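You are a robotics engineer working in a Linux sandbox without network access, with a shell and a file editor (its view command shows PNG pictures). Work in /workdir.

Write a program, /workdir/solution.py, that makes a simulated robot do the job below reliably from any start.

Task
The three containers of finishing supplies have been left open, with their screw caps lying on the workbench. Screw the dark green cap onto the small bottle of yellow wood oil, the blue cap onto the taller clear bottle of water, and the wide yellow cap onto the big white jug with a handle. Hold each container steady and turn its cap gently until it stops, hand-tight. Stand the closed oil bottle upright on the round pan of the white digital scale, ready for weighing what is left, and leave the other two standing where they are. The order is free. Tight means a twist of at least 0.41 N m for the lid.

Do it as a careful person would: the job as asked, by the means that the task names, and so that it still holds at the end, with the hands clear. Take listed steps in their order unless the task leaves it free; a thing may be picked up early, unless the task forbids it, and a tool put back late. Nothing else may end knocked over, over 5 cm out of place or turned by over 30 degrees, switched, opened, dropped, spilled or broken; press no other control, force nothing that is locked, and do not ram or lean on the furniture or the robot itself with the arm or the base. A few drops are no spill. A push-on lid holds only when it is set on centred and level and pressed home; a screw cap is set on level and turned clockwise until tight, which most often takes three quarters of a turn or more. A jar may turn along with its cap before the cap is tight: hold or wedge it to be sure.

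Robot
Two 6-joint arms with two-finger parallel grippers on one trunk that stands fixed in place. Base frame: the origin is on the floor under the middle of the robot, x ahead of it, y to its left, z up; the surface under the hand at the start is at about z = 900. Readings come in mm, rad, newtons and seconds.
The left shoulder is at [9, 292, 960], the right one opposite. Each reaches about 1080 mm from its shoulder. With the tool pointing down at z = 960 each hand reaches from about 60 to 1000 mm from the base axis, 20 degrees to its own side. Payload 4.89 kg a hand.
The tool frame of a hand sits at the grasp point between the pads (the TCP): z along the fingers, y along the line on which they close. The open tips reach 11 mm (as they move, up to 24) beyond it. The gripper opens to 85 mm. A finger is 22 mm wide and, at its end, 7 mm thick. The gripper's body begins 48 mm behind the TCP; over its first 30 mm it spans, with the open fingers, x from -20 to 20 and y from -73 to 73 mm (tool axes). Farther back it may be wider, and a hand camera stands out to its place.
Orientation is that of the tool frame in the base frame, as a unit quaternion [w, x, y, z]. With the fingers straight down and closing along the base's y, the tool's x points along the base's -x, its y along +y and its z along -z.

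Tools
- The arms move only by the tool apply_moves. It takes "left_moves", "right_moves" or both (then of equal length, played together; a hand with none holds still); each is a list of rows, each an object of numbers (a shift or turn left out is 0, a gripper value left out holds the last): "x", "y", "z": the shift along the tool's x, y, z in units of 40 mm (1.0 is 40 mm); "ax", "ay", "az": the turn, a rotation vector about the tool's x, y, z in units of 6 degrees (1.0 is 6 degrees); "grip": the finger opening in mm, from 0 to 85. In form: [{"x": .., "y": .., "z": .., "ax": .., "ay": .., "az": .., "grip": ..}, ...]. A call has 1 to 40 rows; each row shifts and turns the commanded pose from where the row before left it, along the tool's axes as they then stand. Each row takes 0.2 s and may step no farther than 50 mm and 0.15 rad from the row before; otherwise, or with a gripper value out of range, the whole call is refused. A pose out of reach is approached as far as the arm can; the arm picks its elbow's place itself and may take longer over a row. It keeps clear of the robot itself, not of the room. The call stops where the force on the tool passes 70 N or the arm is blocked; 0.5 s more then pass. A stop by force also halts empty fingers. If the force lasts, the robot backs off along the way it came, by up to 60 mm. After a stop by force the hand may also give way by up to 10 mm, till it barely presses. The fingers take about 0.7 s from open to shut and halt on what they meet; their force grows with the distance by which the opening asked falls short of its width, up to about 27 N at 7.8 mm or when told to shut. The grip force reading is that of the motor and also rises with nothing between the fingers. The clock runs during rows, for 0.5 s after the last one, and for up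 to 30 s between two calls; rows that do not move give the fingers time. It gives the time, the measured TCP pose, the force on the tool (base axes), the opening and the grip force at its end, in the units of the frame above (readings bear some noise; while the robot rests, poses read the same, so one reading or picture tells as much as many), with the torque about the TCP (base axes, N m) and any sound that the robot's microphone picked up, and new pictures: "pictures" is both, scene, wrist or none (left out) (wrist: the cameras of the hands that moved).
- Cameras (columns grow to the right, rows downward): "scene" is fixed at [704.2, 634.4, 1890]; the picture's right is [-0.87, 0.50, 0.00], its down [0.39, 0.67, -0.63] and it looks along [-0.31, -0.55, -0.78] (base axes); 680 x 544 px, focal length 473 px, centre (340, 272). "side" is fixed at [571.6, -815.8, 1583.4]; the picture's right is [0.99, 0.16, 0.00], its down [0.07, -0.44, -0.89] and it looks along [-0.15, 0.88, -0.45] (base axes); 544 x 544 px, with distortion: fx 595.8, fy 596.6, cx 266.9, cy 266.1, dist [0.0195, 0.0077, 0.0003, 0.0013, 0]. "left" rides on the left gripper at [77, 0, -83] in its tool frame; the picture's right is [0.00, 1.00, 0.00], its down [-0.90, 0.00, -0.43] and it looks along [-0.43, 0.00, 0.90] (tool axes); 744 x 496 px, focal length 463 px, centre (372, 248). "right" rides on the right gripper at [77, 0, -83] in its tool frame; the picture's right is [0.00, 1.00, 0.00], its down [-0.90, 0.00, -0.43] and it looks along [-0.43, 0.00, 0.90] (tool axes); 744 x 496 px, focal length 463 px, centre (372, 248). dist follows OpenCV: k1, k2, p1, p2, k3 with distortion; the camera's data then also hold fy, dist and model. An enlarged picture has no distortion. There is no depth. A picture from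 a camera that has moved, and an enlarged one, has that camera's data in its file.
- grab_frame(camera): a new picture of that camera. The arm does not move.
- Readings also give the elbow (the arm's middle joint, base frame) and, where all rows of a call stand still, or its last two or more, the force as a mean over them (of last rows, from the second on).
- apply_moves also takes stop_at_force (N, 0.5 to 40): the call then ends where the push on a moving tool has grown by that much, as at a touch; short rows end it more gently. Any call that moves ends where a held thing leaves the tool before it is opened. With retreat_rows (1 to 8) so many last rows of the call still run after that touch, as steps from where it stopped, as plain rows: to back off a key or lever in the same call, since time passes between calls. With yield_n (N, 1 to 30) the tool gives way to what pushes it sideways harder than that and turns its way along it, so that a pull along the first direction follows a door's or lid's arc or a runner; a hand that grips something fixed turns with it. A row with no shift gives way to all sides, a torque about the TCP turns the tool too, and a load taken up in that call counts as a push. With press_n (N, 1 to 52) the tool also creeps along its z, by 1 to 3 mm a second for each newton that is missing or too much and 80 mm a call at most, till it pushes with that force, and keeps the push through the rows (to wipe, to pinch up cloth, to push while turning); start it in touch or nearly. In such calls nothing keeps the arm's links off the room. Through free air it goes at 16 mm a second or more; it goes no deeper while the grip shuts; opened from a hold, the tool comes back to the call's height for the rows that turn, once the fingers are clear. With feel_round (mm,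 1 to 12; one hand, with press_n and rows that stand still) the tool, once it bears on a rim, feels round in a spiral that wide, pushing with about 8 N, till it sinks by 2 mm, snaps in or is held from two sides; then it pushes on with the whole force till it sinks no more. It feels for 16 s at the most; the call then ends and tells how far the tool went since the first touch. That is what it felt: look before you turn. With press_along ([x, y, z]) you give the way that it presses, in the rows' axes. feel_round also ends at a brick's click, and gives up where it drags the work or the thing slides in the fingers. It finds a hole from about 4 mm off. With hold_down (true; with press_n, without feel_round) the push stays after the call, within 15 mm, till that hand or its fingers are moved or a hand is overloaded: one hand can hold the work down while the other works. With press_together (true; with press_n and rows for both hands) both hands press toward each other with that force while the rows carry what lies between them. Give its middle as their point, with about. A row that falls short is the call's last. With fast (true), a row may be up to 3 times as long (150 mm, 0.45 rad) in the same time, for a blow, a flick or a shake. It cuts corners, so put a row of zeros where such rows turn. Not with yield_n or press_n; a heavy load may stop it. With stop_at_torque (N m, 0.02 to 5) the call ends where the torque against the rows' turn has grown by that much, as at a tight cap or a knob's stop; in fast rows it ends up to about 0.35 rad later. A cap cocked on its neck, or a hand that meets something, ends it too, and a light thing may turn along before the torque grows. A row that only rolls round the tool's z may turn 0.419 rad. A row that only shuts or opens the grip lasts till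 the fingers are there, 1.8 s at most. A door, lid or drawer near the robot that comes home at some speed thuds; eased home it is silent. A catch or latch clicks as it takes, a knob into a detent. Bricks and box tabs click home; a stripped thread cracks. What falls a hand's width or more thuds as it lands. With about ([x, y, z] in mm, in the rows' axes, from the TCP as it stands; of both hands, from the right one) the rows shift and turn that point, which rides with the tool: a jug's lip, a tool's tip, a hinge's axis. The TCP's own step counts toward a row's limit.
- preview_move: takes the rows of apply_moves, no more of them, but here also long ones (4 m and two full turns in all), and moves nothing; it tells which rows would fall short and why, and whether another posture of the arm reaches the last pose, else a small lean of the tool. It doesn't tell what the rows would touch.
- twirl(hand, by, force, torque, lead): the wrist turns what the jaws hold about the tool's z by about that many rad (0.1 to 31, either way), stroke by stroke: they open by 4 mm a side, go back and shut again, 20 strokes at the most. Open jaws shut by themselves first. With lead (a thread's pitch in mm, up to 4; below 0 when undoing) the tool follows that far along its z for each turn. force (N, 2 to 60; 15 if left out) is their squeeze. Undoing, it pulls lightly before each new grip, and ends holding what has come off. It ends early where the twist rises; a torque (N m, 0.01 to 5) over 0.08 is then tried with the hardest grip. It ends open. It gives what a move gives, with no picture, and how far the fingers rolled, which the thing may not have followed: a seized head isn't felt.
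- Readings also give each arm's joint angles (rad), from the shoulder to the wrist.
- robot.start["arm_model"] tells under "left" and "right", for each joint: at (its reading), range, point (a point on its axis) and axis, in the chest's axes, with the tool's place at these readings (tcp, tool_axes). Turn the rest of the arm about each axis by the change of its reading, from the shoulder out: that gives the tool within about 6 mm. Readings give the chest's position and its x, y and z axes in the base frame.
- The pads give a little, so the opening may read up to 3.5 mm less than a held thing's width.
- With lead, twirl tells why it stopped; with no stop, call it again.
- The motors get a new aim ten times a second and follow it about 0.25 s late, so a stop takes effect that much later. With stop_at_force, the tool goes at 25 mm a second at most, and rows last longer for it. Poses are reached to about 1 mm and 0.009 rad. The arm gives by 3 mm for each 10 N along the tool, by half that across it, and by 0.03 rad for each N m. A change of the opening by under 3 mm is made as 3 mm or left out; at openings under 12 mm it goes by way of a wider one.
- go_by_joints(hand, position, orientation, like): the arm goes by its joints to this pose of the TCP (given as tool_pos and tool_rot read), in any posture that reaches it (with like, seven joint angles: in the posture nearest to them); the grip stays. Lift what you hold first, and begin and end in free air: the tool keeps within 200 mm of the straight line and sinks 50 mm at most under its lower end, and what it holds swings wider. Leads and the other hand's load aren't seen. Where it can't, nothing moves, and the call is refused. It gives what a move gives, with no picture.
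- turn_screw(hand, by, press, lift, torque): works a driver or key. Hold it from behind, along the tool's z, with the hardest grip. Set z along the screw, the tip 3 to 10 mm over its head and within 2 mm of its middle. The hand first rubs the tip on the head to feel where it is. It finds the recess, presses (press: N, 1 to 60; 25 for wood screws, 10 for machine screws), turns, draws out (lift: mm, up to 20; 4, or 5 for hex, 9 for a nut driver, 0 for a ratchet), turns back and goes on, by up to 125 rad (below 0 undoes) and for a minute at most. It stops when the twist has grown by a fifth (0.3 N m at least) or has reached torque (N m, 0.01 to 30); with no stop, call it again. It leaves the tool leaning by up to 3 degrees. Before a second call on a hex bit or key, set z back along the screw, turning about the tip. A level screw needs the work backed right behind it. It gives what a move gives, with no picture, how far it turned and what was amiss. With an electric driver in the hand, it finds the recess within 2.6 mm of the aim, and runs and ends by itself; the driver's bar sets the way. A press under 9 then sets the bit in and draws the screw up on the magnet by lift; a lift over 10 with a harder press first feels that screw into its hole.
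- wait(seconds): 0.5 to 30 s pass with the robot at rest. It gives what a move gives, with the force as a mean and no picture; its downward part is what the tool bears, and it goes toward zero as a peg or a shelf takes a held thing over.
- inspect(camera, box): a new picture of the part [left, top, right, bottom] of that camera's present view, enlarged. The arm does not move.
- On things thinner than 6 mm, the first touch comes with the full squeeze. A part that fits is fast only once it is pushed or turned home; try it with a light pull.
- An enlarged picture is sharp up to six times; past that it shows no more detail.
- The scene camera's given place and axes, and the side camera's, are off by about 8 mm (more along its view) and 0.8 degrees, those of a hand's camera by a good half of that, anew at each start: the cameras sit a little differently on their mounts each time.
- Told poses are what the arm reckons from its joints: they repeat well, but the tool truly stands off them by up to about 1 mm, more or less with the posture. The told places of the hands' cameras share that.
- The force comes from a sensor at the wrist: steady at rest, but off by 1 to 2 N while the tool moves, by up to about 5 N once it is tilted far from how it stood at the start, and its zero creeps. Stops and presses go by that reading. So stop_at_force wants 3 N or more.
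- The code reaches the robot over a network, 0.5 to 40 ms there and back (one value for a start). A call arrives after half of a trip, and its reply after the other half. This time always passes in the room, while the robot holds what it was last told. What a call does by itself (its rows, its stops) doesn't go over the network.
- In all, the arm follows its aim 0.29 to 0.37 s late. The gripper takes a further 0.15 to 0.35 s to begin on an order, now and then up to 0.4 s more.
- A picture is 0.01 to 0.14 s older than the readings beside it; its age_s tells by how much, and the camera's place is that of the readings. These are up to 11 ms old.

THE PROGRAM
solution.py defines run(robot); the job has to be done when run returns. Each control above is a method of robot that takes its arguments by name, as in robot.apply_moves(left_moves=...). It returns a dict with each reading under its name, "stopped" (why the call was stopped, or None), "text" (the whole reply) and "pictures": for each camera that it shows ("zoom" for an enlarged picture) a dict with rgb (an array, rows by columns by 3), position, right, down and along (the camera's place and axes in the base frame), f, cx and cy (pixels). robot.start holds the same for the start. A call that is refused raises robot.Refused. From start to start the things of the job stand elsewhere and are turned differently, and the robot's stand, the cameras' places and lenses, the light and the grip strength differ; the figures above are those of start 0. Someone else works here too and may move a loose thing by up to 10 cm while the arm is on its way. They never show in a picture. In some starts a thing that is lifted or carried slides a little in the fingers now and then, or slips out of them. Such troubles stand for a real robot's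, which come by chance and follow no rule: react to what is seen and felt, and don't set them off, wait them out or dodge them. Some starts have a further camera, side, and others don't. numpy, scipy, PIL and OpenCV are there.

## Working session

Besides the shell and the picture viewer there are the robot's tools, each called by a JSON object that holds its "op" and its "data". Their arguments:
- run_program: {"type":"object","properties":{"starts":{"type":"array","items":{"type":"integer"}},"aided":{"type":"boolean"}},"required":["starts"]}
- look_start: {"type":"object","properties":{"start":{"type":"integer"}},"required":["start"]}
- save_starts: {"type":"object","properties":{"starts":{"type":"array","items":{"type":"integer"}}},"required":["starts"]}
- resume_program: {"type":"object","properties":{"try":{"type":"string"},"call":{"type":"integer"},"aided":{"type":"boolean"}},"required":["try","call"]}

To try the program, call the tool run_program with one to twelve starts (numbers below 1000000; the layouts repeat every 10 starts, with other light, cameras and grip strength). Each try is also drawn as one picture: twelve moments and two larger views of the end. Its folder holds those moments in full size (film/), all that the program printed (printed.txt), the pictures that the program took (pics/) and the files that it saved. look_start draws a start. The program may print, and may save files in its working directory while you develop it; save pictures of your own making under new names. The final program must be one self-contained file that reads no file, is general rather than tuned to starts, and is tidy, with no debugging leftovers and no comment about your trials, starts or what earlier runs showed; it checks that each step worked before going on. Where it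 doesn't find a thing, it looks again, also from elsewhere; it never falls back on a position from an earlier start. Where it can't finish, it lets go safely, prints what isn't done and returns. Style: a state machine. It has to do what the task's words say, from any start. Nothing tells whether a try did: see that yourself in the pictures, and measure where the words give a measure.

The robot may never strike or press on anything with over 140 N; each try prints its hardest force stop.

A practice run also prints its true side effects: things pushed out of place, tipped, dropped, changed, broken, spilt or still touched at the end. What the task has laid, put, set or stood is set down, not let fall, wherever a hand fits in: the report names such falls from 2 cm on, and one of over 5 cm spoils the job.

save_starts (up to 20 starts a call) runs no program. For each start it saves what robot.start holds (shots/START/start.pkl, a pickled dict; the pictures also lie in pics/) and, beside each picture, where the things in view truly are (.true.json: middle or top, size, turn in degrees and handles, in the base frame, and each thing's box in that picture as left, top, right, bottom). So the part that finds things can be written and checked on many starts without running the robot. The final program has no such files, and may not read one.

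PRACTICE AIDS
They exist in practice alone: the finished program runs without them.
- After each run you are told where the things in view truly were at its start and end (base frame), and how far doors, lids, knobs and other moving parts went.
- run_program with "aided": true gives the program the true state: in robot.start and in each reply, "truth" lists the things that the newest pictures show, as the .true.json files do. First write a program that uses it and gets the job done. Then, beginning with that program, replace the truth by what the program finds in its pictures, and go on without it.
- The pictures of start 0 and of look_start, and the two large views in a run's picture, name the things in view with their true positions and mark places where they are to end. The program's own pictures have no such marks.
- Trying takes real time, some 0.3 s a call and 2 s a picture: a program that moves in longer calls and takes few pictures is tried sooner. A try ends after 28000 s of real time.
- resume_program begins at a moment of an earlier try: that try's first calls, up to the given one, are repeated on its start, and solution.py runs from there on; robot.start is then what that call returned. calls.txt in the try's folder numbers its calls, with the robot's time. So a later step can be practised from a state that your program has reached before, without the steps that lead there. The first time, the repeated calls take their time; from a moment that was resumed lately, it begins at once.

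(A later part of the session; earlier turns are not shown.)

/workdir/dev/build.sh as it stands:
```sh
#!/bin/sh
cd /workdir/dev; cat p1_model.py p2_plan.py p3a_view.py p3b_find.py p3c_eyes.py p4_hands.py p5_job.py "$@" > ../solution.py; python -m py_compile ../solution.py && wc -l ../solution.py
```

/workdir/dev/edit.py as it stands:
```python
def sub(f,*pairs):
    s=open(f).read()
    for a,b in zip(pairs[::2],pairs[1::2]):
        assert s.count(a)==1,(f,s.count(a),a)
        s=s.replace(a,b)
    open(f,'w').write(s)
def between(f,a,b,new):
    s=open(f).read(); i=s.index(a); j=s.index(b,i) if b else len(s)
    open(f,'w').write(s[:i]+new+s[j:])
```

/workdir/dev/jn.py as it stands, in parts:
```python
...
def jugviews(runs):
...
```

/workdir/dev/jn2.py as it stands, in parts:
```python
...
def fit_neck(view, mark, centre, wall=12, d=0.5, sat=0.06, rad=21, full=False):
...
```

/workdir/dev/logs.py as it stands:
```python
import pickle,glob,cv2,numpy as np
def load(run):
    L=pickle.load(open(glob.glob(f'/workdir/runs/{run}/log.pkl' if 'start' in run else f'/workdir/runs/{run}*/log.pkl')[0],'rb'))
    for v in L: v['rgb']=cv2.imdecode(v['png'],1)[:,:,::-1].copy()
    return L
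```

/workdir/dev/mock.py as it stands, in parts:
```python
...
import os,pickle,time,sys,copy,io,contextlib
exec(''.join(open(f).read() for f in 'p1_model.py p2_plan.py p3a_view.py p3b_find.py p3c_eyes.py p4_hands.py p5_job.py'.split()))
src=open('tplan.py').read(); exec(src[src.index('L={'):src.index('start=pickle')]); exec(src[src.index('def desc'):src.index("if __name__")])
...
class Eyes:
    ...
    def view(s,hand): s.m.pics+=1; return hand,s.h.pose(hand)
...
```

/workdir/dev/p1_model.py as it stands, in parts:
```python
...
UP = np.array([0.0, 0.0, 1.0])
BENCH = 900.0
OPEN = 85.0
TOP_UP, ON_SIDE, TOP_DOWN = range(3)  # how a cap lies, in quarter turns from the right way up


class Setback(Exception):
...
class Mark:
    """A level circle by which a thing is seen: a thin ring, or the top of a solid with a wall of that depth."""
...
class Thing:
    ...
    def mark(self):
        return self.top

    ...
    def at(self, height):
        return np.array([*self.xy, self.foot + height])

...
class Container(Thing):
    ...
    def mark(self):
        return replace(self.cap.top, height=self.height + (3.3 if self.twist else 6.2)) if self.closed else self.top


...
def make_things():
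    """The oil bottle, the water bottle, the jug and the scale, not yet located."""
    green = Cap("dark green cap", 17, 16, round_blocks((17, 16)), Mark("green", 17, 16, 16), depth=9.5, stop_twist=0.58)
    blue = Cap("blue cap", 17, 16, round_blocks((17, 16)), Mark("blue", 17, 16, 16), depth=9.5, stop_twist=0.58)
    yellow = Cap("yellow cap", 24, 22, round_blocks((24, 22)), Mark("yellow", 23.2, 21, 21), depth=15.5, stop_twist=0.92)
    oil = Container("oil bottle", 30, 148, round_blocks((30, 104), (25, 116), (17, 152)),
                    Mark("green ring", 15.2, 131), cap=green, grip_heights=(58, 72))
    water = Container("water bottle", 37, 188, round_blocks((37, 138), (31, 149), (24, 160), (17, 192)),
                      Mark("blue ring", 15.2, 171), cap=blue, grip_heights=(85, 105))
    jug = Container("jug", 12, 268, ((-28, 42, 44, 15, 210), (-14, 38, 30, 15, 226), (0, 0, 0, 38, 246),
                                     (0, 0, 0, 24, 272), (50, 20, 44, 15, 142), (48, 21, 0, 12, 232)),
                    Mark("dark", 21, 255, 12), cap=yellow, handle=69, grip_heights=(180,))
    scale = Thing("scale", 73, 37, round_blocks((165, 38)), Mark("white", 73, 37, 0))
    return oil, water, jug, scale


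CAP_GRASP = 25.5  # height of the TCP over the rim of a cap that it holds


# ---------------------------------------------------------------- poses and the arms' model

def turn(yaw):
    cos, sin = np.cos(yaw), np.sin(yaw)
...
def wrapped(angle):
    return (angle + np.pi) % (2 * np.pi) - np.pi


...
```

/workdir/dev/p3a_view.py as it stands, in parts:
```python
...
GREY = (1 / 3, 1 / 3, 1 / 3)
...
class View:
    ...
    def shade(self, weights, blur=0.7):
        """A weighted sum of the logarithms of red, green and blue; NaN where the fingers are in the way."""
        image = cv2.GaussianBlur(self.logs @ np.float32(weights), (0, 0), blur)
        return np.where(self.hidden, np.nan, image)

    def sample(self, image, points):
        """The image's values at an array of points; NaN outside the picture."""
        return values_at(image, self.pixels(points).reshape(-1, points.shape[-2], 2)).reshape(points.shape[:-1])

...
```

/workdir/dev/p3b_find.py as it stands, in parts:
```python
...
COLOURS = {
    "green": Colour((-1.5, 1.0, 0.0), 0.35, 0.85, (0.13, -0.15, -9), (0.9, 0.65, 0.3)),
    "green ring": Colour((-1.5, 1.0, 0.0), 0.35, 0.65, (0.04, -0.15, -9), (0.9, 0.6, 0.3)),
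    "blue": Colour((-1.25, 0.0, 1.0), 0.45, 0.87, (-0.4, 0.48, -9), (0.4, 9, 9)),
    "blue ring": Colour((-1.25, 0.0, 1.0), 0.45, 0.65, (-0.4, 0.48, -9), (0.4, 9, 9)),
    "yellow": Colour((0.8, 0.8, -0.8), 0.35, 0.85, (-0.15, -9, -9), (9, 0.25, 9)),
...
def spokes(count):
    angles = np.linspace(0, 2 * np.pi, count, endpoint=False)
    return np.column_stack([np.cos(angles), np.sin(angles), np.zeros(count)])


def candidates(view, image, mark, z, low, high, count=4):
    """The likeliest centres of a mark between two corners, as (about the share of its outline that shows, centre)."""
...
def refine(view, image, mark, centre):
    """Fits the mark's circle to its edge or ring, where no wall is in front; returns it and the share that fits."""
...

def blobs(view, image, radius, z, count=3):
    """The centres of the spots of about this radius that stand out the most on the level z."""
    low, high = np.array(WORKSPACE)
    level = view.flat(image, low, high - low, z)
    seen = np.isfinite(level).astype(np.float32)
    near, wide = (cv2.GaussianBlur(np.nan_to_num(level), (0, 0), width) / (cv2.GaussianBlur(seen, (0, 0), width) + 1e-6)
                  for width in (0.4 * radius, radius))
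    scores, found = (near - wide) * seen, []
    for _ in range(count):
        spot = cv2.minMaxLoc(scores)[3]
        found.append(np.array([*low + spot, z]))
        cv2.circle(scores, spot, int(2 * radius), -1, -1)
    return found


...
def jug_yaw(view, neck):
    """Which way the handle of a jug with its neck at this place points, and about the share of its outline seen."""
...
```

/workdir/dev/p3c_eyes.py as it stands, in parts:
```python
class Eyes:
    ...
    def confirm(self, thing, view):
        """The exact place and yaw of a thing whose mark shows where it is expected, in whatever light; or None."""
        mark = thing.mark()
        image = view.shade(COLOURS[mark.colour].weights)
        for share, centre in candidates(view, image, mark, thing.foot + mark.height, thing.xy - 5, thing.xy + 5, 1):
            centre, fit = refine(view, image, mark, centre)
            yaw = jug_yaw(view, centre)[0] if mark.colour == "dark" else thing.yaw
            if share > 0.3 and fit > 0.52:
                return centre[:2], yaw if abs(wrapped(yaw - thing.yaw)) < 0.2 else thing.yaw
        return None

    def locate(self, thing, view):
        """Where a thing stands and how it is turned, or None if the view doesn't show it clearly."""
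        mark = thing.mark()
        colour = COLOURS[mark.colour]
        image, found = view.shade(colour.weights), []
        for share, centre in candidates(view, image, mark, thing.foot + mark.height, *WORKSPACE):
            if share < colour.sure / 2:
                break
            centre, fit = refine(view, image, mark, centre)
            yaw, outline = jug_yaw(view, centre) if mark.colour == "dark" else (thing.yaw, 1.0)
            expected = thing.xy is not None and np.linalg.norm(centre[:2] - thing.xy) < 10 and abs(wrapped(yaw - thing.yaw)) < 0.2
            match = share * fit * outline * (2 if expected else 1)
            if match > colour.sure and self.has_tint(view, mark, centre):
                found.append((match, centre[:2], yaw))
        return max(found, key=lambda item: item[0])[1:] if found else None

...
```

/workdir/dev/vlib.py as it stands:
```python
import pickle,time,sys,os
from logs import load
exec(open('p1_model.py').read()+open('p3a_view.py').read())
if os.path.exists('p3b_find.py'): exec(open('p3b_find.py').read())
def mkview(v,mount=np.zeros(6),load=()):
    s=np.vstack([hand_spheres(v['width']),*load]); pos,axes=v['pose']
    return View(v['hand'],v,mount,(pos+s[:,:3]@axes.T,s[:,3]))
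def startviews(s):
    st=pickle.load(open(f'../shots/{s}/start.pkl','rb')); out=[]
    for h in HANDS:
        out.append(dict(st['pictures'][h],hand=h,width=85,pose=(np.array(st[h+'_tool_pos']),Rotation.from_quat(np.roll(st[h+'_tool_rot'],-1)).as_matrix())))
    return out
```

```bash
cd /workdir/dev; cat > jn3.py <<'E'
from jn import *
from scipy.optimize import minimize
V=[x for x in jugviews(['013_start20','013_start23','013_start24','014_start30','014_start34']) if x[2]['pose'][0][2]<1330]
def score(view,image,centre,rad,rad2,wall,grid,near=0):
    rim=spokes(72); far = rim[rim[:, :2] @ (centre - view.place)[:2] > 0]
    edges, outward = np.vstack([rad * rim, rad2 * far - wall * UP]), np.vstack([rim, far]); d=0.5
    trials=centre+grid
    a, b, a2, b2 = (view.sample(image, trials[:, None] + edges + side * outward) for side in (-d, d, -3*d, 3*d))
    s=np.tanh(np.maximum(np.nan_to_num(np.abs(a - b) - np.abs(a2 - b2)/3),0)/0.15).mean(axis=1)
    return s.max(),grid[s.argmax()]
grid=np.array(list(itertools.product(np.arange(-3,3.1,.2),np.arange(-3,3.1,.2),[0])))
IM=[x[3].shade(GREY,0.5) for x in V]
res=[]
for rad in (20.4,20.7,21,21.3):
  for dr in (-0.5,0,0.5,1):
    for wall in (8,9,10,11,12,13,14,15):
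        r=[score(x[3],im,x[4],rad,rad+dr,wall,grid) for x,im in list(zip(V,IM))[::2]]
        res.append((np.mean([a for a,b in r]),rad,dr,wall,np.round([b[:2] for a,b in r],1).tolist()))
for r in sorted(res,reverse=True)[:8]: print(r)
E
python jn3.py
```

```text
(np.float32(0.64821774), 21, 1, 12, [[2.0, -1.2], [1.8, -1.0], [0.0, -1.0], [0.0, -0.6], [-0.2, -0.4], [0.6, 0.4]])
(np.float32(0.64708567), 21, 0.5, 11, [[2.0, -1.2], [1.8, -1.0], [-0.2, -0.6], [0.0, -0.6], [-0.2, -0.6], [0.6, 0.4]])
(np.float32(0.6398864), 21, 0.5, 10, [[1.6, -1.2], [1.4, -1.0], [0.0, -0.8], [0.0, -0.4], [-0.2, -0.4], [0.6, 0.4]])
(np.float32(0.63775855), 21, 0, 9, [[1.8, -1.2], [1.4, -1.0], [-0.2, -0.6], [0.0, -0.4], [-0.2, -0.4], [0.6, 0.4]])
(np.float32(0.63579065), 21, 0, 10, [[2.0, -1.2], [1.8, -1.0], [-0.2, -0.6], [0.0, -0.6], [-0.2, -0.6], [0.8, 0.4]])
(np.float32(0.6336995), 21, 1, 11, [[1.8, -1.2], [1.4, -1.0], [-0.2, -0.8], [0.2, -0.4], [-0.2, -0.4], [0.6, 0.4]])
(np.float32(0.62581253), 21, 1, 13, [[2.2, -1.0], [1.8, -1.0], [-0.2, -0.6], [-0.2, -0.6], [-0.4, -0.6], [0.8, 0.6]])
(np.float32(0.6251548), 21, -0.5, 8, [[1.8, -1.2], [1.4, -1.2], [-0.2, -0.6], [0.0, -0.6], [-0.2, -0.6], [0.8, 0.4]])
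```

```bash
cd /workdir/dev; python - <<'E'
from vlib import *
for run in ('014_start30','014_start34'):
    L=load(run)
    for i,v in enumerate(L):
        if any(w in v['where'] for w in('tighten','let_go','set_cap')):
            view=mkview(v,v['mount'])
            (n,r),=v['found'].items()
            print(run[-2:],i,v['where'][2],n,'est',np.round(r[0],1),'cam dir',np.round(view.place[:2]-r[0]),'markz',v['marks'][n][0][2],[(t['name'][-8:],np.round(t.get('centre',t.get('top')),1).tolist()) for t in v['truth'] if np.linalg.norm(np.array(t.get('centre',t.get('top'))[:2])-r[0])<15])
print(L[5]['truth'][0])
E
grep -n "tighten\|set_cap\|take_hold" ../runs/014_start34/trace.txt | cut -c1-170
```

```text
30 20 set_cap oil bottle est [438.2  77.6] cam dir [-34.  37.] markz 131 [('wood oil', [439.0, 78.0, 974.0])]
30 21 tighten oil bottle est [438.8  77. ] cam dir [-28. -74.] markz 154.2 [('wood oil', [439.0, 78.0, 974.0]), ('lid', [439.0, 78.0, 1047.0])]
30 22 let_go oil bottle est [437.   77.3] cam dir [-64. -46.] markz 151.3 [('wood oil', [439.0, 78.0, 974.0]), ('lid', [439.0, 78.0, 1043.0])]
30 33 set_cap water bottle est [425.7 -52.4] cam dir [-39. -37.] markz 171 [('an water', [426.0, -52.0, 994.0])]
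30 34 tighten water bottle est [425.3 -52.5] cam dir [-41. -68.] markz 194.2 [('an water', [426.0, -52.0, 994.0]), ('lid', [426.0, -52.0, 1087.0])]
30 35 let_go water bottle est [423.4 -53.4] cam dir [-71. -32.] markz 191.3 [('an water', [425.0, -53.0, 994.0]), ('lid', [425.0, -53.0, 1083.0])]
30 52 set_cap jug est [ 476.7 -200.2] cam dir [38. 35.] markz 255 [('ater jug', [477.0, -200.0, 1034.0])]
30 53 tighten jug est [ 474.9 -201.8] cam dir [-58. -50.] markz 274.2 [('ater jug', [477.0, -200.0, 1034.0]), ('lid', [477.0, -200.0, 1163.0])]
30 54 let_go jug est [ 475.4 -202.7] cam dir [-80.  -6.] markz 271.3 [('ater jug', [477.0, -202.0, 1034.0]), ('lid', [477.0, -202.0, 1160.0])]
34 23 set_cap oil bottle est [422.4 122. ] cam dir [ 27. -48.] markz 131 [('wood oil', [422.0, 121.0, 974.0])]
34 24 tighten oil bottle est [421.5 120.4] cam dir [-39. -63.] markz 154.2 [('wood oil', [422.0, 121.0, 974.0]), ('lid', [422.0, 121.0, 1047.0])]
34 25 let_go oil bottle est [421.1 120.8] cam dir [-70. -31.] markz 151.3 [('wood oil', [422.0, 121.0, 974.0]), ('lid', [422.0, 121.0, 1043.0])]
34 38 set_cap water bottle est [502.6 -70.2] cam dir [-35.  36.] markz 171 [('an water', [503.0, -69.0, 994.0])]
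34 39 tighten water bottle est [503.  -70.7] cam dir [-76.   7.] markz 194.2 [('an water', [503.0, -69.0, 994.0]), ('lid', [503.0, -69.0, 1087.0])]
34 40 let_go water bottle est [501.9 -70.2] cam dir [-57.  46.] markz 191.3 [('an water', [503.0, -69.0, 994.0]), ('lid', [503.0, -69.0, 1083.0])]
34 47 set_cap jug est [ 467.6 -395.6] cam dir [-39. -35.] markz 255 [('ater jug', [467.0, -396.0, 1034.0])]
34 48 tighten jug est [ 465.7 -397.1] cam dir [-54. -51.] markz 274.2 [('ater jug', [467.0, -396.0, 1034.0]), ('lid', [467.0, -396.0, 1163.0])]
34 49 let_go jug est [ 465.3 -397.1] cam dir [-75. -12.] markz 271.3 [('ater jug', [467.0, -396.0, 1034.0]), ('lid', [467.0, -396.0, 1160.0])]
{'name': 'bottle of wood oil', 'centre': [423.0, 120.0, 974.0], 'size': [60.0, 60.0, 148.0], 'yaw': -78.0, 'tilt': 0, 'foot_top_z': [900.0, 1048.0]}
77:132.1 l move<take_hold<steady_container n1 p[486.6, 157.8, 1004.3] q6 0.211 F[-0.3, -1.6, 1.7] T-0.16 w85.1/0.1  
78:136.4 l move<take_hold<steady_container n18 p[422.9, 121.0, 958.7] q6 0.237 F[0.3, -0.7, 1.7] T-0.14 w85.1/0.1  
79:138.8 l grip<take_hold<steady_container n1 p[423.0, 121.0, 958.8] q6 0.237 F[-0.1, -1.1, 1.6] T-0.14 w57.9/40.5  
80:141.4 r travel<set_cap n9 p[422.7, 122.4, 1118.7] q6 -0.253 F[0.3, 0.1, -0.2] T0.01 w33.3/40.5  
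81:142.3 r move<travel<set_cap n1 p[422.0, 122.1, 1118.4] q6 -0.265 F[0.2, 0.6, 0.0] T0.02 w33.3/40.7  
82:143.2 r move<travel<set_cap n1 p[422.2, 121.9, 1098.4] q6 -0.265 F[-0.3, 0.0, 0.4] T0.02 w33.3/40.5  
83:144.6 r move<set_cap n2 p[422.9, 121.9, 1082.5] q6 -0.258 F[0.1, 0.4, 0.9] T0.0 w33.3/40.6  
84:146.4 r lower<set_cap n12 p[422.8, 122.0, 1073.7] q6 -0.258 F[0.1, -0.4, 1.3] T0.01 w33.3/41.0 stopped in row 6 (right hand): the force on the tool changed by as much 
85:151.9 r set_cap n5 p[421.9, 120.2, 1064.4] q6 -0.258 F[-0.1, -0.1, 1.2] T0.02 w33.3/40.9 stopped in row 5 (right hand): it sank and bears again, or is held from two si
86:153.2 r grip<set_cap n1 p[421.8, 120.2, 1064.4] q6 -0.258 F[0.2, -0.1, 0.4] T0.02 w48.0/0.1  
87:154.5 r move<set_cap n3 p[421.9, 120.0, 1092.2] q6 -0.258 F[0.4, 0.4, -0.1] T0.0 w48.0/0.0  
88:155.4 r move<travel<tighten n1 p[422.4, 122.4, 1092.4] q6 -0.257 F[-0.1, -0.4, 0.5] T0.0 w48.0/0.0  
89:157.3 r move<tighten n5 p[421.7, 120.6, 1063.9] q6 -0.267 F[0.3, -0.2, 0.7] T0.03 w48.0/0.0  
90:158.8 r grip<tighten n1 p[421.8, 120.5, 1063.9] q6 -0.267 F[0.2, -0.5, 0.9] T0.03 w33.3/41.4  
91:161.3 r tighten n9 p[421.7, 120.8, 1063.2] q6 0.782 F[0.1, -0.7, 6.4] T0.04 w33.3/41.3  
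92:163.2 r grip<tighten n1 p[421.7, 120.8, 1063.2] q6 0.784 F[0.2, -0.3, 0.4] T0.01 w48.0/0.1  
93:164.2 r tighten n1 p[421.7, 120.8, 1063.2] q6 0.784 F[0.5, -0.1, 0.6] T0.01 w48.0/0.1  
94:166.7 r move<tighten n9 p[421.5, 120.7, 1063.6] q6 -0.258 F[0.1, 0.0, 0.4] T0.01 w48.0/0.1  
95:168.2 r grip<tighten n1 p[421.8, 120.6, 1063.7] q6 -0.258 F[0.9, -0.7, 0.6] T0.01 w33.3/41.0  
96:170.7 r tighten n9 p[421.8, 121.0, 1062.9] q6 0.782 F[0.8, -0.6, 4.1] T0.05 w33.3/40.7  
97:172.2 r grip<tighten n1 p[421.6, 121.0, 1060.9] q6 0.782 F[0.7, -0.1, 0.0] T0.02 w48.3/0.1  
98:173.1 r tighten n1 p[421.9, 120.7, 1062.6] q6 0.782 F[0.9, 0.0, 0.2] T0.0 w48.3/0.0  
99:175.6 r move<tighten n9 p[421.0, 120.6, 1063.5] q6 -0.258 F[-0.1, 0.0, 0.2] T0.0 w48.3/0.2  
100:177.8 r grip<tighten n1 p[420.8, 120.1, 1063.9] q6 -0.257 F[2.9, 0.0, 0.0] T0.02 w33.6/39.9  
101:180.3 r tighten n9 p[421.2, 120.6, 1063.1] q6 0.782 F[1.6, -0.3, 4.1] T0.04 w33.6/39.7  
102:182.1 r grip<tighten n1 p[421.1, 120.6, 1063.2] q6 0.782 F[0.2, 0.1, 0.6] T0.01 w48.3/0.0  
103:183.0 r tighten n1 p[421.1, 120.6, 1063.1] q6 0.782 F[0.1, 0.1, 0.3] T0.01 w48.3/0.1  
104:185.5 r move<tighten n9 p[420.6, 120.5, 1063.3] q6 -0.262 F[0.5, 0.2, 0.2] T0.0 w48.3/0.1  
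105:187.7 r grip<tighten n1 p[421.3, 120.1, 1063.7] q6 -0.264 F[1.0, -0.6, 0.1] T0.01 w33.3/40.4  
106:190.2 r tighten n9 p[420.7, 120.7, 1063.0] q6 0.789 F[1.9, -0.3, 4.2] T0.04 w33.3/40.9  
107:192.2 r grip<tighten n1 p[420.7, 120.7, 1063.0] q6 0.789 F[0.2, -0.1, -0.1] T0.02 w48.3/0.0  
108:193.1 r tighten n1 p[421.1, 119.6, 1062.8] q6 0.785 F[0.1, -0.1, 0.1] T0.01 w48.3/0.0  
109:195.6 r move<tighten n9 p[421.5, 120.9, 1062.9] q6 -0.258 F[0.3, -0.2, 0.2] T0.01 w48.3/0.1  
110:197.8 r grip<tighten n1 p[422.0, 120.7, 1063.1] q6 -0.258 F[0.9, -0.3, 0.3] T0.01 w33.3/40.9  
111:199.1 r tighten n9 p[422.0, 121.0, 1062.9] q6 -0.01 F[0.2, -0.4, 0.7] T-0.24 w33.3/40.5 stopped in row 4 (right hand): the torque grew by the amount asked; the comman
112:200.0 r tighten n1 p[421.8, 120.9, 1062.9] q6 0.007 F[-0.2, -0.4, 2.3] T0.27 w33.3/40.4  
113:200.9 r tighten n1 p[421.8, 120.9, 1062.8] q6 0.047 F[0.4, -0.4, 2.9] T0.3 w33.3/40.8  
114:201.8 r tighten n1 p[421.8, 120.9, 1062.8] q6 0.087 F[0.3, -0.2, 2.9] T0.33 w33.3/41.4  
115:202.7 r tighten n1 p[421.8, 120.9, 1062.8] q6 0.127 F[0.5, 0.1, 2.9] T0.39 w33.3/40.8  
116:203.6 r tighten n1 p[421.8, 120.9, 1062.8] q6 0.169 F[0.0, 0.3, 2.3] T0.42 w33.3/40.2  
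117:204.5 r tighten n1 p[421.8, 120.9, 1062.8] q6 0.19 F[0.2, 0.3, 2.5] T0.45 w33.3/41.0  
118:205.4 r tighten n1 p[421.8, 120.9, 1062.7] q6 0.22 F[0.6, -0.5, 4.5] T0.47 w33.3/40.2  
119:206.4 r tighten n1 p[421.8, 120.9, 1062.7] q6 0.243 F[0.4, -0.4, 3.1] T0.45 w33.3/40.8  
120:207.3 r tighten n1 p[421.8, 121.0, 1062.7] q6 0.272 F[0.4, -0.1, 3.1] T0.47 w33.3/40.5  
121:208.2 r tighten n1 p[421.8, 121.0, 1062.7] q6 0.3 F[0.3, -0.5, 2.1] T0.46 w33.3/40.8  
122:209.1 r tighten n1 p[421.7, 121.0, 1062.7] q6 0.316 F[0.0, -0.8, 2.9] T0.67 w33.3/40.9  
147:256.4 l move<take_hold<take_bottle n1 p[492.4, 107.5, 1038.0] q6 0.08 F[-0.2, -1.0, 0.8] T-0.13 w85.1/0.0  
148:260.9 l move<take_hold<take_bottle n19 p[431.4, 118.4, 971.7] q6 0.093 F[0.5, -0.5, 1.3] T-0.05 w85.1/0.1  
149:263.1 l grip<take_hold<take_bottle n1 p[431.6, 118.4, 971.8] q6 0.096 F[0.0, -1.0, 1.0] T-0.12 w59.2/40.6  
188:336.4 r move<take_hold<steady_container n1 p[567.6, -123.3, 1044.5] q6 -2.74 F[-0.7, -0.2, 0.7] T-0.08 w85.1/0.1  
189:341.1 r move<take_hold<steady_container n20 p[510.4, -75.4, 985.0] q6 -2.677 F[-1.4, -0.8, 0.6] T-0.2 w85.1/0.1  
190:343.3 r grip<take_hold<steady_container n1 p[510.4, -75.6, 985.1] q6 -2.677 F[-1.4, -1.0, 0.7] T-0.18 w72.0/41.0  
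191:345.3 l travel<set_cap n6 p[502.8, -69.9, 1158.7] q6 0.52 F[0.5, -0.8, 0.0] T-0.02 w33.6/40.6  
192:346.2 l move<travel<set_cap n1 p[502.8, -69.9, 1158.7] q6 0.527 F[0.5, -0.6, 0.1] T-0.01 w33.6/40.6  
193:347.3 l move<travel<set_cap n2 p[502.2, -71.3, 1137.5] q6 0.524 F[0.2, -0.3, 0.5] T-0.02 w33.6/40.9  
194:348.2 l move<travel<set_cap n1 p[502.7, -70.0, 1138.8] q6 0.522 F[0.0, -0.2, 0.4] T-0.02 w33.6/41.3  
195:349.6 l move<set_cap n3 p[502.6, -69.7, 1123.1] q6 0.522 F[0.0, -0.4, 0.8] T-0.02 w33.6/40.8  
196:351.4 l lower<set_cap n12 p[502.8, -70.0, 1113.3] q6 0.522 F[0.0, -0.6, 1.3] T-0.01 w33.6/41.0 stopped in row 6 (left hand): the force on the tool changed by as much 
197:355.6 l set_cap n5 p[502.6, -69.3, 1104.0] q6 0.52 F[-0.8, 0.1, 1.7] T-0.05 w33.3/41.1 stopped in row 5 (left hand): it sank and bears again, or is held from two side
198:356.9 l grip<set_cap n1 p[502.6, -69.3, 1104.0] q6 0.52 F[0.0, -0.1, 0.4] T-0.03 w48.3/0.0  
199:358.3 l move<set_cap n3 p[502.6, -69.5, 1131.7] q6 0.52 F[-0.1, -0.3, -0.3] T-0.04 w48.3/0.1  
200:359.2 l move<travel<tighten n1 p[502.6, -69.5, 1131.7] q6 0.52 F[0.0, -0.4, -0.3] T-0.04 w48.3/0.2  
201:361.1 l move<tighten n4 p[503.1, -70.9, 1104.5] q6 0.531 F[0.0, -0.6, 0.7] T-0.02 w48.3/0.1  
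202:362.6 l grip<tighten n1 p[503.3, -70.5, 1104.8] q6 0.532 F[0.5, 2.0, 1.4] T-0.01 w33.6/41.1  
203:365.1 l tighten n9 p[503.2, -70.3, 1104.3] q6 -0.522 F[2.2, 3.6, 4.9] T0.0 w33.6/40.6  
204:367.2 l grip<tighten n1 p[503.3, -70.0, 1104.2] q6 -0.524 F[-0.2, -0.3, 0.3] T-0.03 w48.3/0.1  
205:368.1 l tighten n1 p[502.8, -71.3, 1103.9] q6 -0.522 F[-0.1, -0.3, 0.2] T-0.03 w48.3/0.0  
206:370.6 l move<tighten n9 p[503.4, -70.3, 1104.5] q6 0.517 F[-0.4, -0.3, 0.0] T-0.03 w48.3/0.0  
207:372.7 l grip<tighten n1 p[503.4, -70.2, 1104.9] q6 0.518 F[0.7, 1.2, 0.5] T-0.03 w33.6/40.3  
208:375.2 l tighten n9 p[503.7, -70.0, 1104.3] q6 -0.517 F[-0.2, 2.6, 4.7] T0.01 w33.6/40.6  
209:377.3 l grip<tighten n1 p[503.6, -69.6, 1104.2] q6 -0.518 F[0.2, -0.1, 0.6] T-0.04 w48.3/0.1  
210:378.2 l tighten n1 p[502.9, -70.6, 1104.2] q6 -0.517 F[0.0, -0.3, 0.2] T-0.03 w48.3/0.0  
211:380.7 l move<tighten n9 p[503.2, -70.5, 1105.2] q6 0.518 F[-0.1, -0.1, 0.4] T-0.03 w48.3/0.0  
212:382.9 l grip<tighten n1 p[503.4, -70.3, 1105.3] q6 0.518 F[0.2, 1.4, 1.3] T-0.02 w33.3/41.0  
213:385.4 l tighten n9 p[503.6, -69.8, 1104.4] q6 -0.522 F[1.1, 1.4, 4.2] T0.01 w33.3/40.6  
214:387.2 l grip<tighten n1 p[503.6, -69.7, 1104.4] q6 -0.522 F[0.3, -0.6, 0.4] T-0.03 w48.0/0.0  
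215:388.1 l tighten n1 p[503.0, -70.7, 1104.3] q6 -0.52 F[0.6, -0.4, 0.2] T-0.03 w48.0/0.1  
216:390.6 l move<tighten n9 p[503.2, -70.4, 1105.1] q6 0.522 F[-0.2, 0.1, 0.1] T-0.03 w48.0/0.0  
217:391.9 l grip<tighten n1 p[503.3, -70.2, 1105.2] q6 0.524 F[0.1, 0.5, 0.9] T-0.03 w33.3/40.3  
218:394.4 l tighten n9 p[503.9, -70.0, 1104.6] q6 -0.524 F[0.8, 2.1, 4.8] T-0.01 w33.3/40.9  
219:396.1 l grip<tighten n1 p[503.9, -69.8, 1104.5] q6 -0.524 F[0.2, -0.6, 0.9] T-0.02 w48.3/0.1  
220:397.1 l tighten n1 p[502.9, -70.2, 1104.7] q6 -0.522 F[0.4, -0.3, 0.6] T-0.02 w48.3/0.1  
221:399.6 l move<tighten n9 p[502.8, -70.2, 1104.7] q6 0.517 F[-0.1, -0.2, 0.4] T-0.03 w48.3/0.1  
222:401.1 l grip<tighten n1 p[502.8, -70.1, 1104.8] q6 0.517 F[0.5, 0.9, 0.5] T-0.04 w33.6/41.6  
223:402.4 l tighten n9 p[502.9, -70.3, 1104.7] q6 0.276 F[-0.3, 0.5, 0.8] T-0.28 w33.6/40.3 stopped in row 4 (left hand): the torque grew by the amount asked; the command
224:403.3 l tighten n1 p[503.0, -70.1, 1104.7] q6 0.258 F[-0.2, 0.2, 3.2] T0.22 w33.6/40.9  
225:404.2 l tighten n1 p[502.9, -70.0, 1104.7] q6 0.216 F[0.2, 0.4, 3.1] T0.27 w33.6/40.3  
226:405.1 l tighten n1 p[502.9, -69.9, 1104.6] q6 0.176 F[0.0, 0.1, 3.3] T0.31 w33.6/40.7  
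227:406.0 l tighten n1 p[502.9, -69.8, 1104.6] q6 0.136 F[0.4, 0.1, 2.7] T0.36 w33.6/40.8  
228:406.9 l tighten n1 p[502.9, -69.7, 1104.6] q6 0.094 F[0.5, 0.2, 3.2] T0.41 w33.6/40.1  
229:407.8 l tighten n1 p[503.1, -70.1, 1104.6] q6 0.075 F[0.1, 0.9, 3.3] T0.43 w33.6/40.5  
230:408.8 l tighten n1 p[503.2, -69.9, 1104.5] q6 0.044 F[-0.3, 0.5, 3.5] T0.46 w33.6/40.4  
231:409.7 l tighten n1 p[503.1, -69.7, 1104.5] q6 0.017 F[0.2, -0.3, 3.3] T0.45 w33.6/40.6  
232:410.6 l tighten n1 p[503.4, -70.2, 1104.6] q6 -0.003 F[-0.3, 1.1, 3.5] T0.45 w33.6/40.8  
233:411.5 l tighten n1 p[503.3, -70.0, 1104.5] q6 -0.033 F[-0.8, 0.8, 3.2] T0.48 w33.6/40.7  
234:412.4 l tighten n1 p[503.0, -69.8, 1104.5] q6 -0.056 F[0.6, 0.8, 3.3] T0.56 w33.6/40.4  
267:478.8 l move<take_hold<steady_container n1 p[513.2, -302.3, 1188.7] q6 -1.152 F[-0.9, -1.0, 1.3] T-0.01 w0.0/33.7  
268:481.7 l move<take_hold<steady_container n11 p[505.5, -322.5, 1143.0] q6 -1.117 F[-0.4, -0.8, 1.4] T-0.03 w0.0/33.4  
269:483.1 l lower<take_hold<steady_container n11 p[505.6, -321.7, 1138.7] q6 -1.117 F[-0.2, 0.0, 1.9] T-0.06 w0.0/32.8 stopped in row 5 (left hand): the force on the tool
270:485.5 l take_hold<steady_container n8 p[505.4, -321.2, 1138.1] q6 -1.119 F[0.3, -0.1, 22.1] T-0.07 w0.0/33.0  
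271:486.5 r travel<set_cap n1 p[468.2, -394.9, 1238.4] q6 -1.047 F[0.0, -0.3, -0.3] T0.02 w47.4/40.6  
272:487.4 r move<travel<set_cap n1 p[467.7, -395.8, 1238.9] q6 -1.049 F[0.3, 0.1, -0.2] T0.02 w47.4/40.3  
273:488.5 r move<travel<set_cap n2 p[467.2, -396.1, 1218.4] q6 -1.047 F[0.3, -0.3, 0.4] T0.01 w47.4/39.5  
274:489.8 r move<set_cap n2 p[467.0, -395.2, 1201.8] q6 -1.052 F[0.4, -0.3, 0.2] T0.02 w47.4/40.4  
275:491.6 r lower<set_cap n15 p[467.2, -394.7, 1193.5] q6 -1.051 F[0.0, 0.0, 0.6] T0.01 w47.4/40.2 stopped in row 6 (right hand): the force on the tool changed by as much
276:495.8 r set_cap n5 p[467.2, -396.5, 1178.0] q6 -1.052 F[0.6, 1.9, 0.4] T-0.02 w47.4/40.2 stopped in row 5 (right hand): it sank and bears again, or is held from two s
277:496.9 r grip<set_cap n1 p[467.7, -396.4, 1177.7] q6 -1.052 F[0.3, 0.2, 0.5] T0.01 w62.1/0.0  
278:498.2 r move<set_cap n3 p[466.6, -396.6, 1205.4] q6 -1.054 F[0.8, -0.2, 0.1] T0.01 w62.1/0.0  
279:499.1 r move<travel<tighten n1 p[468.0, -395.5, 1206.3] q6 -1.049 F[0.2, 0.0, -0.3] T0.01 w62.1/0.3  
280:501.0 r move<tighten n5 p[465.8, -396.7, 1177.6] q6 -1.047 F[0.1, -0.3, 0.1] T0.0 w62.1/0.1  
281:503.2 r grip<tighten n1 p[465.8, -397.3, 1178.2] q6 -1.047 F[1.6, -2.1, 2.7] T-0.04 w47.4/39.6  
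282:507.6 r tighten n18 p[466.6, -394.9, 1177.1] q6 1.044 F[2.2, 4.5, 6.4] T0.06 w47.4/39.9  
283:509.3 r grip<tighten n1 p[466.5, -395.2, 1177.3] q6 1.044 F[0.0, 0.5, 0.4] T0.02 w62.1/0.0  
284:510.2 r tighten n1 p[465.9, -397.2, 1176.5] q6 1.042 F[0.0, 0.2, 0.4] T0.01 w62.1/0.1  
285:514.3 r move<tighten n17 p[465.9, -397.2, 1178.6] q6 -1.044 F[0.7, 0.0, 0.3] T0.0 w62.1/0.1  
286:515.2 r move<tighten n1 p[465.5, -396.8, 1177.6] q6 -1.049 F[0.4, -0.1, -0.4] T0.01 w62.1/0.0  
287:517.4 r grip<tighten n1 p[465.6, -397.6, 1177.7] q6 -1.049 F[1.3, -1.6, 1.8] T0.04 w47.7/40.6  
288:521.8 r tighten n18 p[466.5, -394.9, 1176.6] q6 1.051 F[6.6, 6.5, 5.8] T0.07 w47.7/40.9  
289:524.4 r grip<tighten n1 p[466.3, -394.5, 1176.9] q6 1.058 F[0.3, -0.1, 0.5] T0.01 w62.4/0.1  
290:525.3 r tighten n1 p[465.8, -396.9, 1176.5] q6 1.044 F[0.4, -0.2, -0.5] T0.01 w62.4/0.0  
291:529.4 r move<tighten n17 p[465.4, -396.8, 1176.8] q6 -1.045 F[-0.4, -0.3, 0.2] T-0.01 w62.4/0.0  
292:531.4 r grip<tighten n1 p[466.3, -397.2, 1177.0] q6 -1.045 F[2.7, -1.7, 1.9] T0.0 w47.7/40.5  
293:532.6 r tighten n18 p[466.2, -397.1, 1176.9] q6 -0.874 F[2.5, -1.5, 0.3] T-0.29 w47.7/40.4 stopped in row 4 (right hand): the torque grew by the amount asked; the com
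294:533.5 r tighten n1 p[466.1, -397.1, 1176.9] q6 -0.859 F[2.0, -2.1, 2.3] T0.33 w47.7/40.2  
295:534.4 r tighten n1 p[466.1, -397.0, 1176.9] q6 -0.819 F[1.8, -2.0, 2.0] T0.4 w47.7/40.8  
296:535.3 r tighten n1 p[466.1, -397.0, 1176.9] q6 -0.78 F[0.7, 1.1, 4.5] T0.47 w47.7/40.7  
297:536.2 r tighten n1 p[466.1, -397.0, 1176.8] q6 -0.742 F[0.4, 1.9, 2.6] T0.56 w47.7/40.3  
298:537.2 r tighten n1 p[466.1, -397.0, 1176.8] q6 -0.696 F[0.5, 2.2, 1.9] T0.62 w47.7/40.3  
299:538.1 r tighten n1 p[466.1, -396.9, 1176.8] q6 -0.66 F[0.5, 2.4, 4.6] T0.7 w47.7/40.7  
300:539.0 r tighten n1 p[466.0, -396.9, 1176.8] q6 -0.637 F[0.2, 2.2, 2.2] T0.72 w47.7/40.4  
301:539.9 r tighten n1 p[466.0, -396.9, 1176.8] q6 -0.613 F[-0.2, 2.1, 5.2] T0.77 w47.7/40.1  
302:540.8 r tighten n1 p[466.0, -396.9, 1176.7] q6 -0.583 F[0.1, 2.5, 1.9] T0.77 w47.7/40.0  
303:541.7 r tighten n1 p[466.0, -396.8, 1176.7] q6 -0.557 F[0.3, 2.4, 2.2] T0.78 w47.7/40.1  
304:542.6 r tighten n1 p[466.0, -396.8, 1176.7] q6 -0.532 F[-0.3, 2.8, 4.0] T0.79 w47.7/40.2  
305:543.5 r tighten n1 p[466.0, -396.8, 1176.7] q6 -0.506 F[-0.2, 2.5, 2.2] T0.87 w47.7/39.8  
306:544.4 r tighten n1 p[465.6, -396.8, 1176.7] q6 -0.487 F[-1.2, 2.5, 2.8] T1.13 w47.7/40.1  
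```

```bash
cd /workdir/dev; cat edit.py; python - <<'E'
from edit import *
sub('p1_model.py','''        return replace(self.cap.top, height=self.height + (3.3 if self.twist else 6.2)) if self.closed else self.top
''','''        seat = self.height - self.cap.depth - (THREAD if self.twist else 0.0)
        return replace(self.cap.top, height=seat + self.cap.top.height) if self.closed else self.top
''','''OPEN = 85.0
''','''OPEN = 85.0
THREAD = 3.3      # how far a cap sinks as it is screwed down
CAP_GRASP = 25.5  # height of the TCP over the rim of a cap that it holds
''','''

CAP_GRASP = 25.5  # height of the TCP over the rim of a cap that it holds


# ----''','''

# ----''','Mark("dark", 21, 255, 12)','Mark("dark", 21, 255, 10)','depth=15.5','depth=16')
sub('p3b_find.py','''def blobs(''','''def fit_neck(view, mark, centre):
    """Fits an open neck's rim and the foot of its far wall, which are sharp edges even in shadow; as refine returns."""
    image, rim = view.shade(GREY, 0.5), spokes(72)
    far = rim[rim[:, :2] @ (centre - view.place)[:2] > 0]
    edges = np.vstack([mark.radius * rim, mark.radius * far - mark.wall * UP])
    outward = np.vstack([rim, far]) * max(0.5, 1.2 * np.linalg.norm(centre - view.place) / view.focal)
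    grid = np.array(list(itertools.product(range(-10, 11), range(-10, 11), [0])))
    for step in (0.6, 0.1):
        trials = centre + step * grid
        narrow, wide = (np.abs(view.sample(image, trials[:, None] + edges + span * outward)
                               - view.sample(image, trials[:, None] + edges - span * outward)) for span in (1, 3))
        shares = np.tanh(np.fmax(narrow - wide / 3, 0) / 0.06).mean(axis=1)
        centre = trials[shares.argmax()]
    return centre, shares.max()


def blobs(''')
between('p3c_eyes.py','        mark = thing.mark()\n        image = view.shade(COLOURS[mark.colour].weights)\n        for share, centre in candidates(view, image, mark, thing.foot + mark.height, thing.xy - 5','    def locate(self','''        mark = thing.mark()
        if mark.colour == "dark":
            centre, fit = fit_neck(view, mark, thing.at(mark.height))
            yaw = jug_yaw(view, centre)[0]
            return (centre[:2], yaw if abs(wrapped(yaw - thing.yaw)) < 0.2 else thing.yaw) if fit > 0.53 else None
        image = view.shade(COLOURS[mark.colour].weights)
        for share, centre in candidates(view, image, mark, thing.foot + mark.height, thing.xy - 5, thing.xy + 5, 1):
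            centre, fit = refine(view, image, mark, centre)
            if share > 0.3 and fit > 0.52:
                return centre[:2], thing.yaw
        return None

''')
E
sed -n 25,48p p3c_eyes.py
cat > jn4.py <<'E'
from jn import *
V=[x for x in jugviews(sys.argv[1:]) if x[2]['pose'][0][2]<1330]
m=make_things()[2].top; rng=np.random.default_rng(0)
for run,i,v,view,p,y in V:
    c,s=fit_neck(view,m,p+[*rng.uniform(-3,3,2),0])
    off=[fit_neck(view,m,p+r*sp)[1] for r in (12,20,30,40,50,70,100) for sp in spokes(12)]
    print(run[-2:],i,int(v['pose'][0][2]),np.round(c-p,1)[:2],'%.2f | off max %.2f'%(s,max(off)))
E
python jn4.py 013_start20 014_start30 014_start34
```

```text
def sub(f,*pairs):
    s=open(f).read()
    for a,b in zip(pairs[::2],pairs[1::2]):
        assert s.count(a)==1,(f,s.count(a),a)
        s=s.replace(a,b)
    open(f,'w').write(s)
def between(f,a,b,new):
    s=open(f).read(); i=s.index(a); j=s.index(b,i) if b else len(s)
    open(f,'w').write(s[:i]+new+s[j:])
        self.mounts[hand] = mount

    def has_tint(self, view, mark, centre):
        shown, colour = tint(view, mark, centre, self.wood[view.hand]), COLOURS[mark.colour]
        return np.all((shown > colour.low) & (shown < colour.high))

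    def confirm(self, thing, view):
        """The exact place and yaw of a thing whose mark shows where it is expected, in whatever light; or None."""
        mark = thing.mark()
        if mark.colour == "dark":
            centre, fit = fit_neck(view, mark, thing.at(mark.height))
            yaw = jug_yaw(view, centre)[0]
            return (centre[:2], yaw if abs(wrapped(yaw - thing.yaw)) < 0.2 else thing.yaw) if fit > 0.53 else None
        image = view.shade(COLOURS[mark.colour].weights)
        for share, centre in candidates(view, image, mark, thing.foot + mark.height, thing.xy - 5, thing.xy + 5, 1):
            centre, fit = refine(view, image, mark, centre)
            if share > 0.3 and fit > 0.52:
                return centre[:2], thing.yaw
        return None

    def locate(self, thing, view):
        """Where a thing stands and how it is turned, or None if the view doesn't show it clearly."""
        mark = thing.mark()
        colour = COLOURS[mark.colour]
20 46 1249 [ 2.  -1.1] 0.71 | off max 0.39
20 52 1249 [ 1.8 -0.9] 0.72 | off max 0.38
20 58 1249 [ 1.8 -1. ] 0.75 | off max 0.42
20 64 1249 [ 2.3 -0.9] 0.71 | off max 0.39
30 40 1249 [-0.  -0.6] 0.80 | off max 0.46
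30 45 1250 [ 0.3 -0.4] 0.75 | off max 0.45
30 50 1250 [-0.2 -0.7] 0.72 | off max 0.45
30 51 1250 [ 0.1 -0.3] 0.89 | off max 0.48
30 52 1250 [-0.1 -0.6] 0.89 | off max 0.56
34 45 1250 [0.7 0.6] 0.79 | off max 0.37
34 46 1250 [0.9 0.7] 0.89 | off max 0.37
34 47 1250 [0.9 0.5] 0.89 | off max 0.36
```

```bash
cd /workdir/dev; sed -i 's/if fit > 0.53 else None/if fit > 0.6 else None/' p3c_eyes.py; ./build.sh dbg.py
```

```text
1650 ../solution.py
```

{"op": "run_program", "data": {"starts": [31,32,33,35,36], "aided": true}}

```text
start 31: the program ran to its end; ended at 595 s after 389 calls; force stops 0; side effects: none; picture: runs/015_start31/film.png
truly, at the start (base frame, mm): bottle of wood oil middle [353.0, 191.0, 974.0], turned 97.0 degrees; bottle of clean water middle [475.0, 116.0, 994.0], turned 102.0 degrees; deionised water jug middle [508.0, -83.0, 1034.0], turned -149.0 degrees; scale pan top [831.0, 342.0, 937.0], turned -90.0 degrees; lid middle [350.0, -150.0, 911.0], turned -90.0 degrees
truly, at the end (base frame, mm): bottle of wood oil middle [830.0, 343.0, 1012.0], turned -36.0 degrees; bottle of clean water middle [476.0, 114.0, 994.0], turned 104.0 degrees; deionised water jug middle [508.0, -84.0, 1034.0], turned -151.0 degrees; scale pan top [831.0, 342.0, 937.0], turned -90.0 degrees; lid middle [508.0, -84.0, 1160.0], turned 36.0 degrees; lid middle [476.0, 114.0, 1083.0], turned 41.0 degrees
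truly, parts that move: blue scale tare button slides from 0 (shut) to 2 (open) mm: -0 at the start, -0 to -0 on the way, -0 at the end; pink scale power button slides from 0 (shut) to 2 (open) mm: -0 at the start, -0 to -0 on the way, -0 at the end
The dark green cap is on the oil bottle, at 0.61 N m.
The blue cap is on the water bottle, at 0.62 N m.
The yellow cap is on the jug, at 0.94 N m.
Done: all three caps are tight and the oil bottle stands on the scale.
cpu 18 s, real 626 s, 48 pictures, 341 moves, clock 595

start 32: the program ran to its end; ended at 678 s after 462 calls; force stops 0; side effects: none; picture: runs/015_start32/film.png
truly, at the start (base frame, mm): bottle of wood oil middle [540.0, 230.0, 974.0], turned -98.0 degrees; bottle of clean water middle [668.0, 22.0, 994.0], turned 43.0 degrees; deionised water jug middle [663.0, -377.0, 1034.0], turned 51.0 degrees; scale pan top [832.0, 291.0, 937.0], turned -90.0 degrees; lid middle [350.0, -200.0, 911.0], turned -90.0 degrees; lid middle [350.0, 50.0, 908.0], turned -90.0 degrees; lid middle [380.0, 270.0, 908.0], turned -90.0 degrees
truly, at the end (base frame, mm): bottle of wood oil middle [831.0, 292.0, 1012.0], turned 131.0 degrees; bottle of clean water middle [668.0, 21.0, 994.0], turned 44.0 degrees; deionised water jug middle [663.0, -377.0, 1034.0], turned 51.0 degrees; scale pan top [832.0, 291.0, 937.0], turned -90.0 degrees; lid middle [663.0, -377.0, 1160.0], turned 36.0 degrees
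truly, parts that move: pink scale power button slides from 0 (shut) to 2 (open) mm: -0 at the start, -0 to -0 on the way, -0 at the end; blue scale tare button slides from 0 (shut) to 2 (open) mm: -0 at the start, -0 to -0 on the way, -0 at the end
Setback in survey: not found: jug
The dark green cap is on the oil bottle, at 0.82 N m.
The blue cap is on the water bottle, at 0.90 N m.
The yellow cap is on the jug, at 1.04 N m.
Done: all three caps are tight and the oil bottle stands on the scale.
cpu 33 s, real 708 s, 69 pictures, 393 moves, clock 678

start 33: the program ran to its end; ended at 831 s after 526 calls; force stops 0; side effects: none; picture: runs/015_start33/film.png
truly, at the start (base frame, mm): bottle of wood oil middle [612.0, 231.0, 974.0], turned 119.0 degrees; bottle of clean water middle [399.0, 132.0, 994.0], turned -70.0 degrees; deionised water jug middle [521.0, -404.0, 1034.0], turned -168.0 degrees; scale pan top [881.0, 292.0, 937.0], turned -90.0 degrees; lid middle [400.0, -200.0, 911.0], turned -90.0 degrees; lid middle [430.0, 270.0, 908.0], turned -90.0 degrees; lid middle [400.0, 50.0, 908.0], turned -90.0 degrees
truly, at the end (base frame, mm): bottle of wood oil middle [881.0, 289.0, 1012.0], turned 90.0 degrees; bottle of clean water middle [397.0, 129.0, 994.0], turned -67.0 degrees; deionised water jug middle [521.0, -405.0, 1034.0], turned -170.0 degrees; scale pan top [881.0, 292.0, 937.0], turned -90.0 degrees; lid middle [521.0, -405.0, 1160.0], turned 30.0 degrees; lid middle [397.0, 129.0, 1083.0], turned 52.0 degrees
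truly, parts that move: blue scale tare button slides from 0 (shut) to 2 (open) mm: -0 at the start, -0 to -0 on the way, -0 at the end; pink scale power button slides from 0 (shut) to 2 (open) mm: -0 at the start, -0 to -0 on the way, -0 at the end
Setback in set_cap: the oil bottle is not to be seen
Setback in set_cap: the oil bottle is not to be seen
Setback in set_cap: the oil bottle is not to be seen
The dark green cap is on the oil bottle, at 0.67 N m.
The blue cap is on the water bottle, at 0.68 N m.
The yellow cap is on the jug, at 0.97 N m.
Done: all three caps are tight and the oil bottle stands on the scale.
cpu 25 s, real 876 s, 71 pictures, 455 moves, clock 831

start 35: the program ran to its end; ended at 605 s after 423 calls; force stops 0; side effects: none; picture: runs/015_start35/film.png
truly, at the start (base frame, mm): bottle of wood oil middle [614.0, 328.0, 974.0], turned -3.0 degrees; bottle of clean water middle [565.0, 103.0, 994.0], turned 38.0 degrees; deionised water jug middle [527.0, -344.0, 1034.0], turned -22.0 degrees; scale pan top [882.0, 341.0, 937.0], turned -90.0 degrees; lid middle [400.0, -150.0, 911.0], turned -90.0 degrees; lid middle [400.0, 100.0, 908.0], turned -90.0 degrees; lid middle [430.0, 320.0, 908.0], turned -90.0 degrees
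truly, at the end (base frame, mm): bottle of wood oil middle [883.0, 342.0, 1012.0], turned -53.0 degrees; bottle of clean water middle [564.0, 102.0, 994.0], turned 35.0 degrees; deionised water jug middle [527.0, -344.0, 1034.0], turned -22.0 degrees; scale pan top [882.0, 341.0, 937.0], turned -90.0 degrees; lid middle [527.0, -344.0, 1160.0], turned 37.0 degrees; lid middle [564.0, 102.0, 1083.0], turned 33.0 degrees
truly, parts that move: blue scale tare button slides from 0 (shut) to 2 (open) mm: -0 at the start, -0 to -0 on the way, -0 at the end; pink scale power button slides from 0 (shut) to 2 (open) mm: -0 at the start, -0 to -0 on the way, -0 at the end
The dark green cap is on the oil bottle, at 0.66 N m.
The blue cap is on the water bottle, at 0.59 N m.
The yellow cap is on the jug, at 0.92 N m.
Done: all three caps are tight and the oil bottle stands on the scale.
cpu 20 s, real 630 s, 55 pictures, 368 moves, clock 604

start 36: the program ran to its end; ended at 581 s after 407 calls; force stops 0; side effects: none; picture: runs/015_start36/film.png
truly, at the start (base frame, mm): bottle of wood oil middle [590.0, 164.0, 974.0], turned -17.0 degrees; bottle of clean water middle [626.0, -103.0, 994.0], turned -174.0 degrees; deionised water jug middle [565.0, -378.0, 1034.0], turned -166.0 degrees; scale pan top [882.0, 341.0, 937.0], turned -90.0 degrees; lid middle [400.0, -150.0, 911.0], turned -90.0 degrees
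truly, at the end (base frame, mm): bottle of wood oil middle [884.0, 345.0, 1012.0], turned -146.0 degrees; bottle of clean water middle [626.0, -104.0, 994.0], turned -174.0 degrees; deionised water jug middle [566.0, -378.0, 1034.0], turned -167.0 degrees; scale pan top [882.0, 341.0, 937.0], turned -90.0 degrees; lid middle [566.0, -378.0, 1160.0], turned 34.0 degrees
truly, parts that move: blue scale tare button slides from 0 (shut) to 2 (open) mm: -0 at the start, -0 to -0 on the way, -0 at the end; pink scale power button slides from 0 (shut) to 2 (open) mm: -0 at the start, -0 to -0 on the way, -0 at the end
The dark green cap is on the oil bottle, at 0.62 N m.
The blue cap is on the water bottle, at 0.66 N m.
The yellow cap is on the jug, at 0.95 N m.
Done: all three caps are tight and the oil bottle stands on the scale.
cpu 19 s, real 622 s, 55 pictures, 352 moves, clock 581
```

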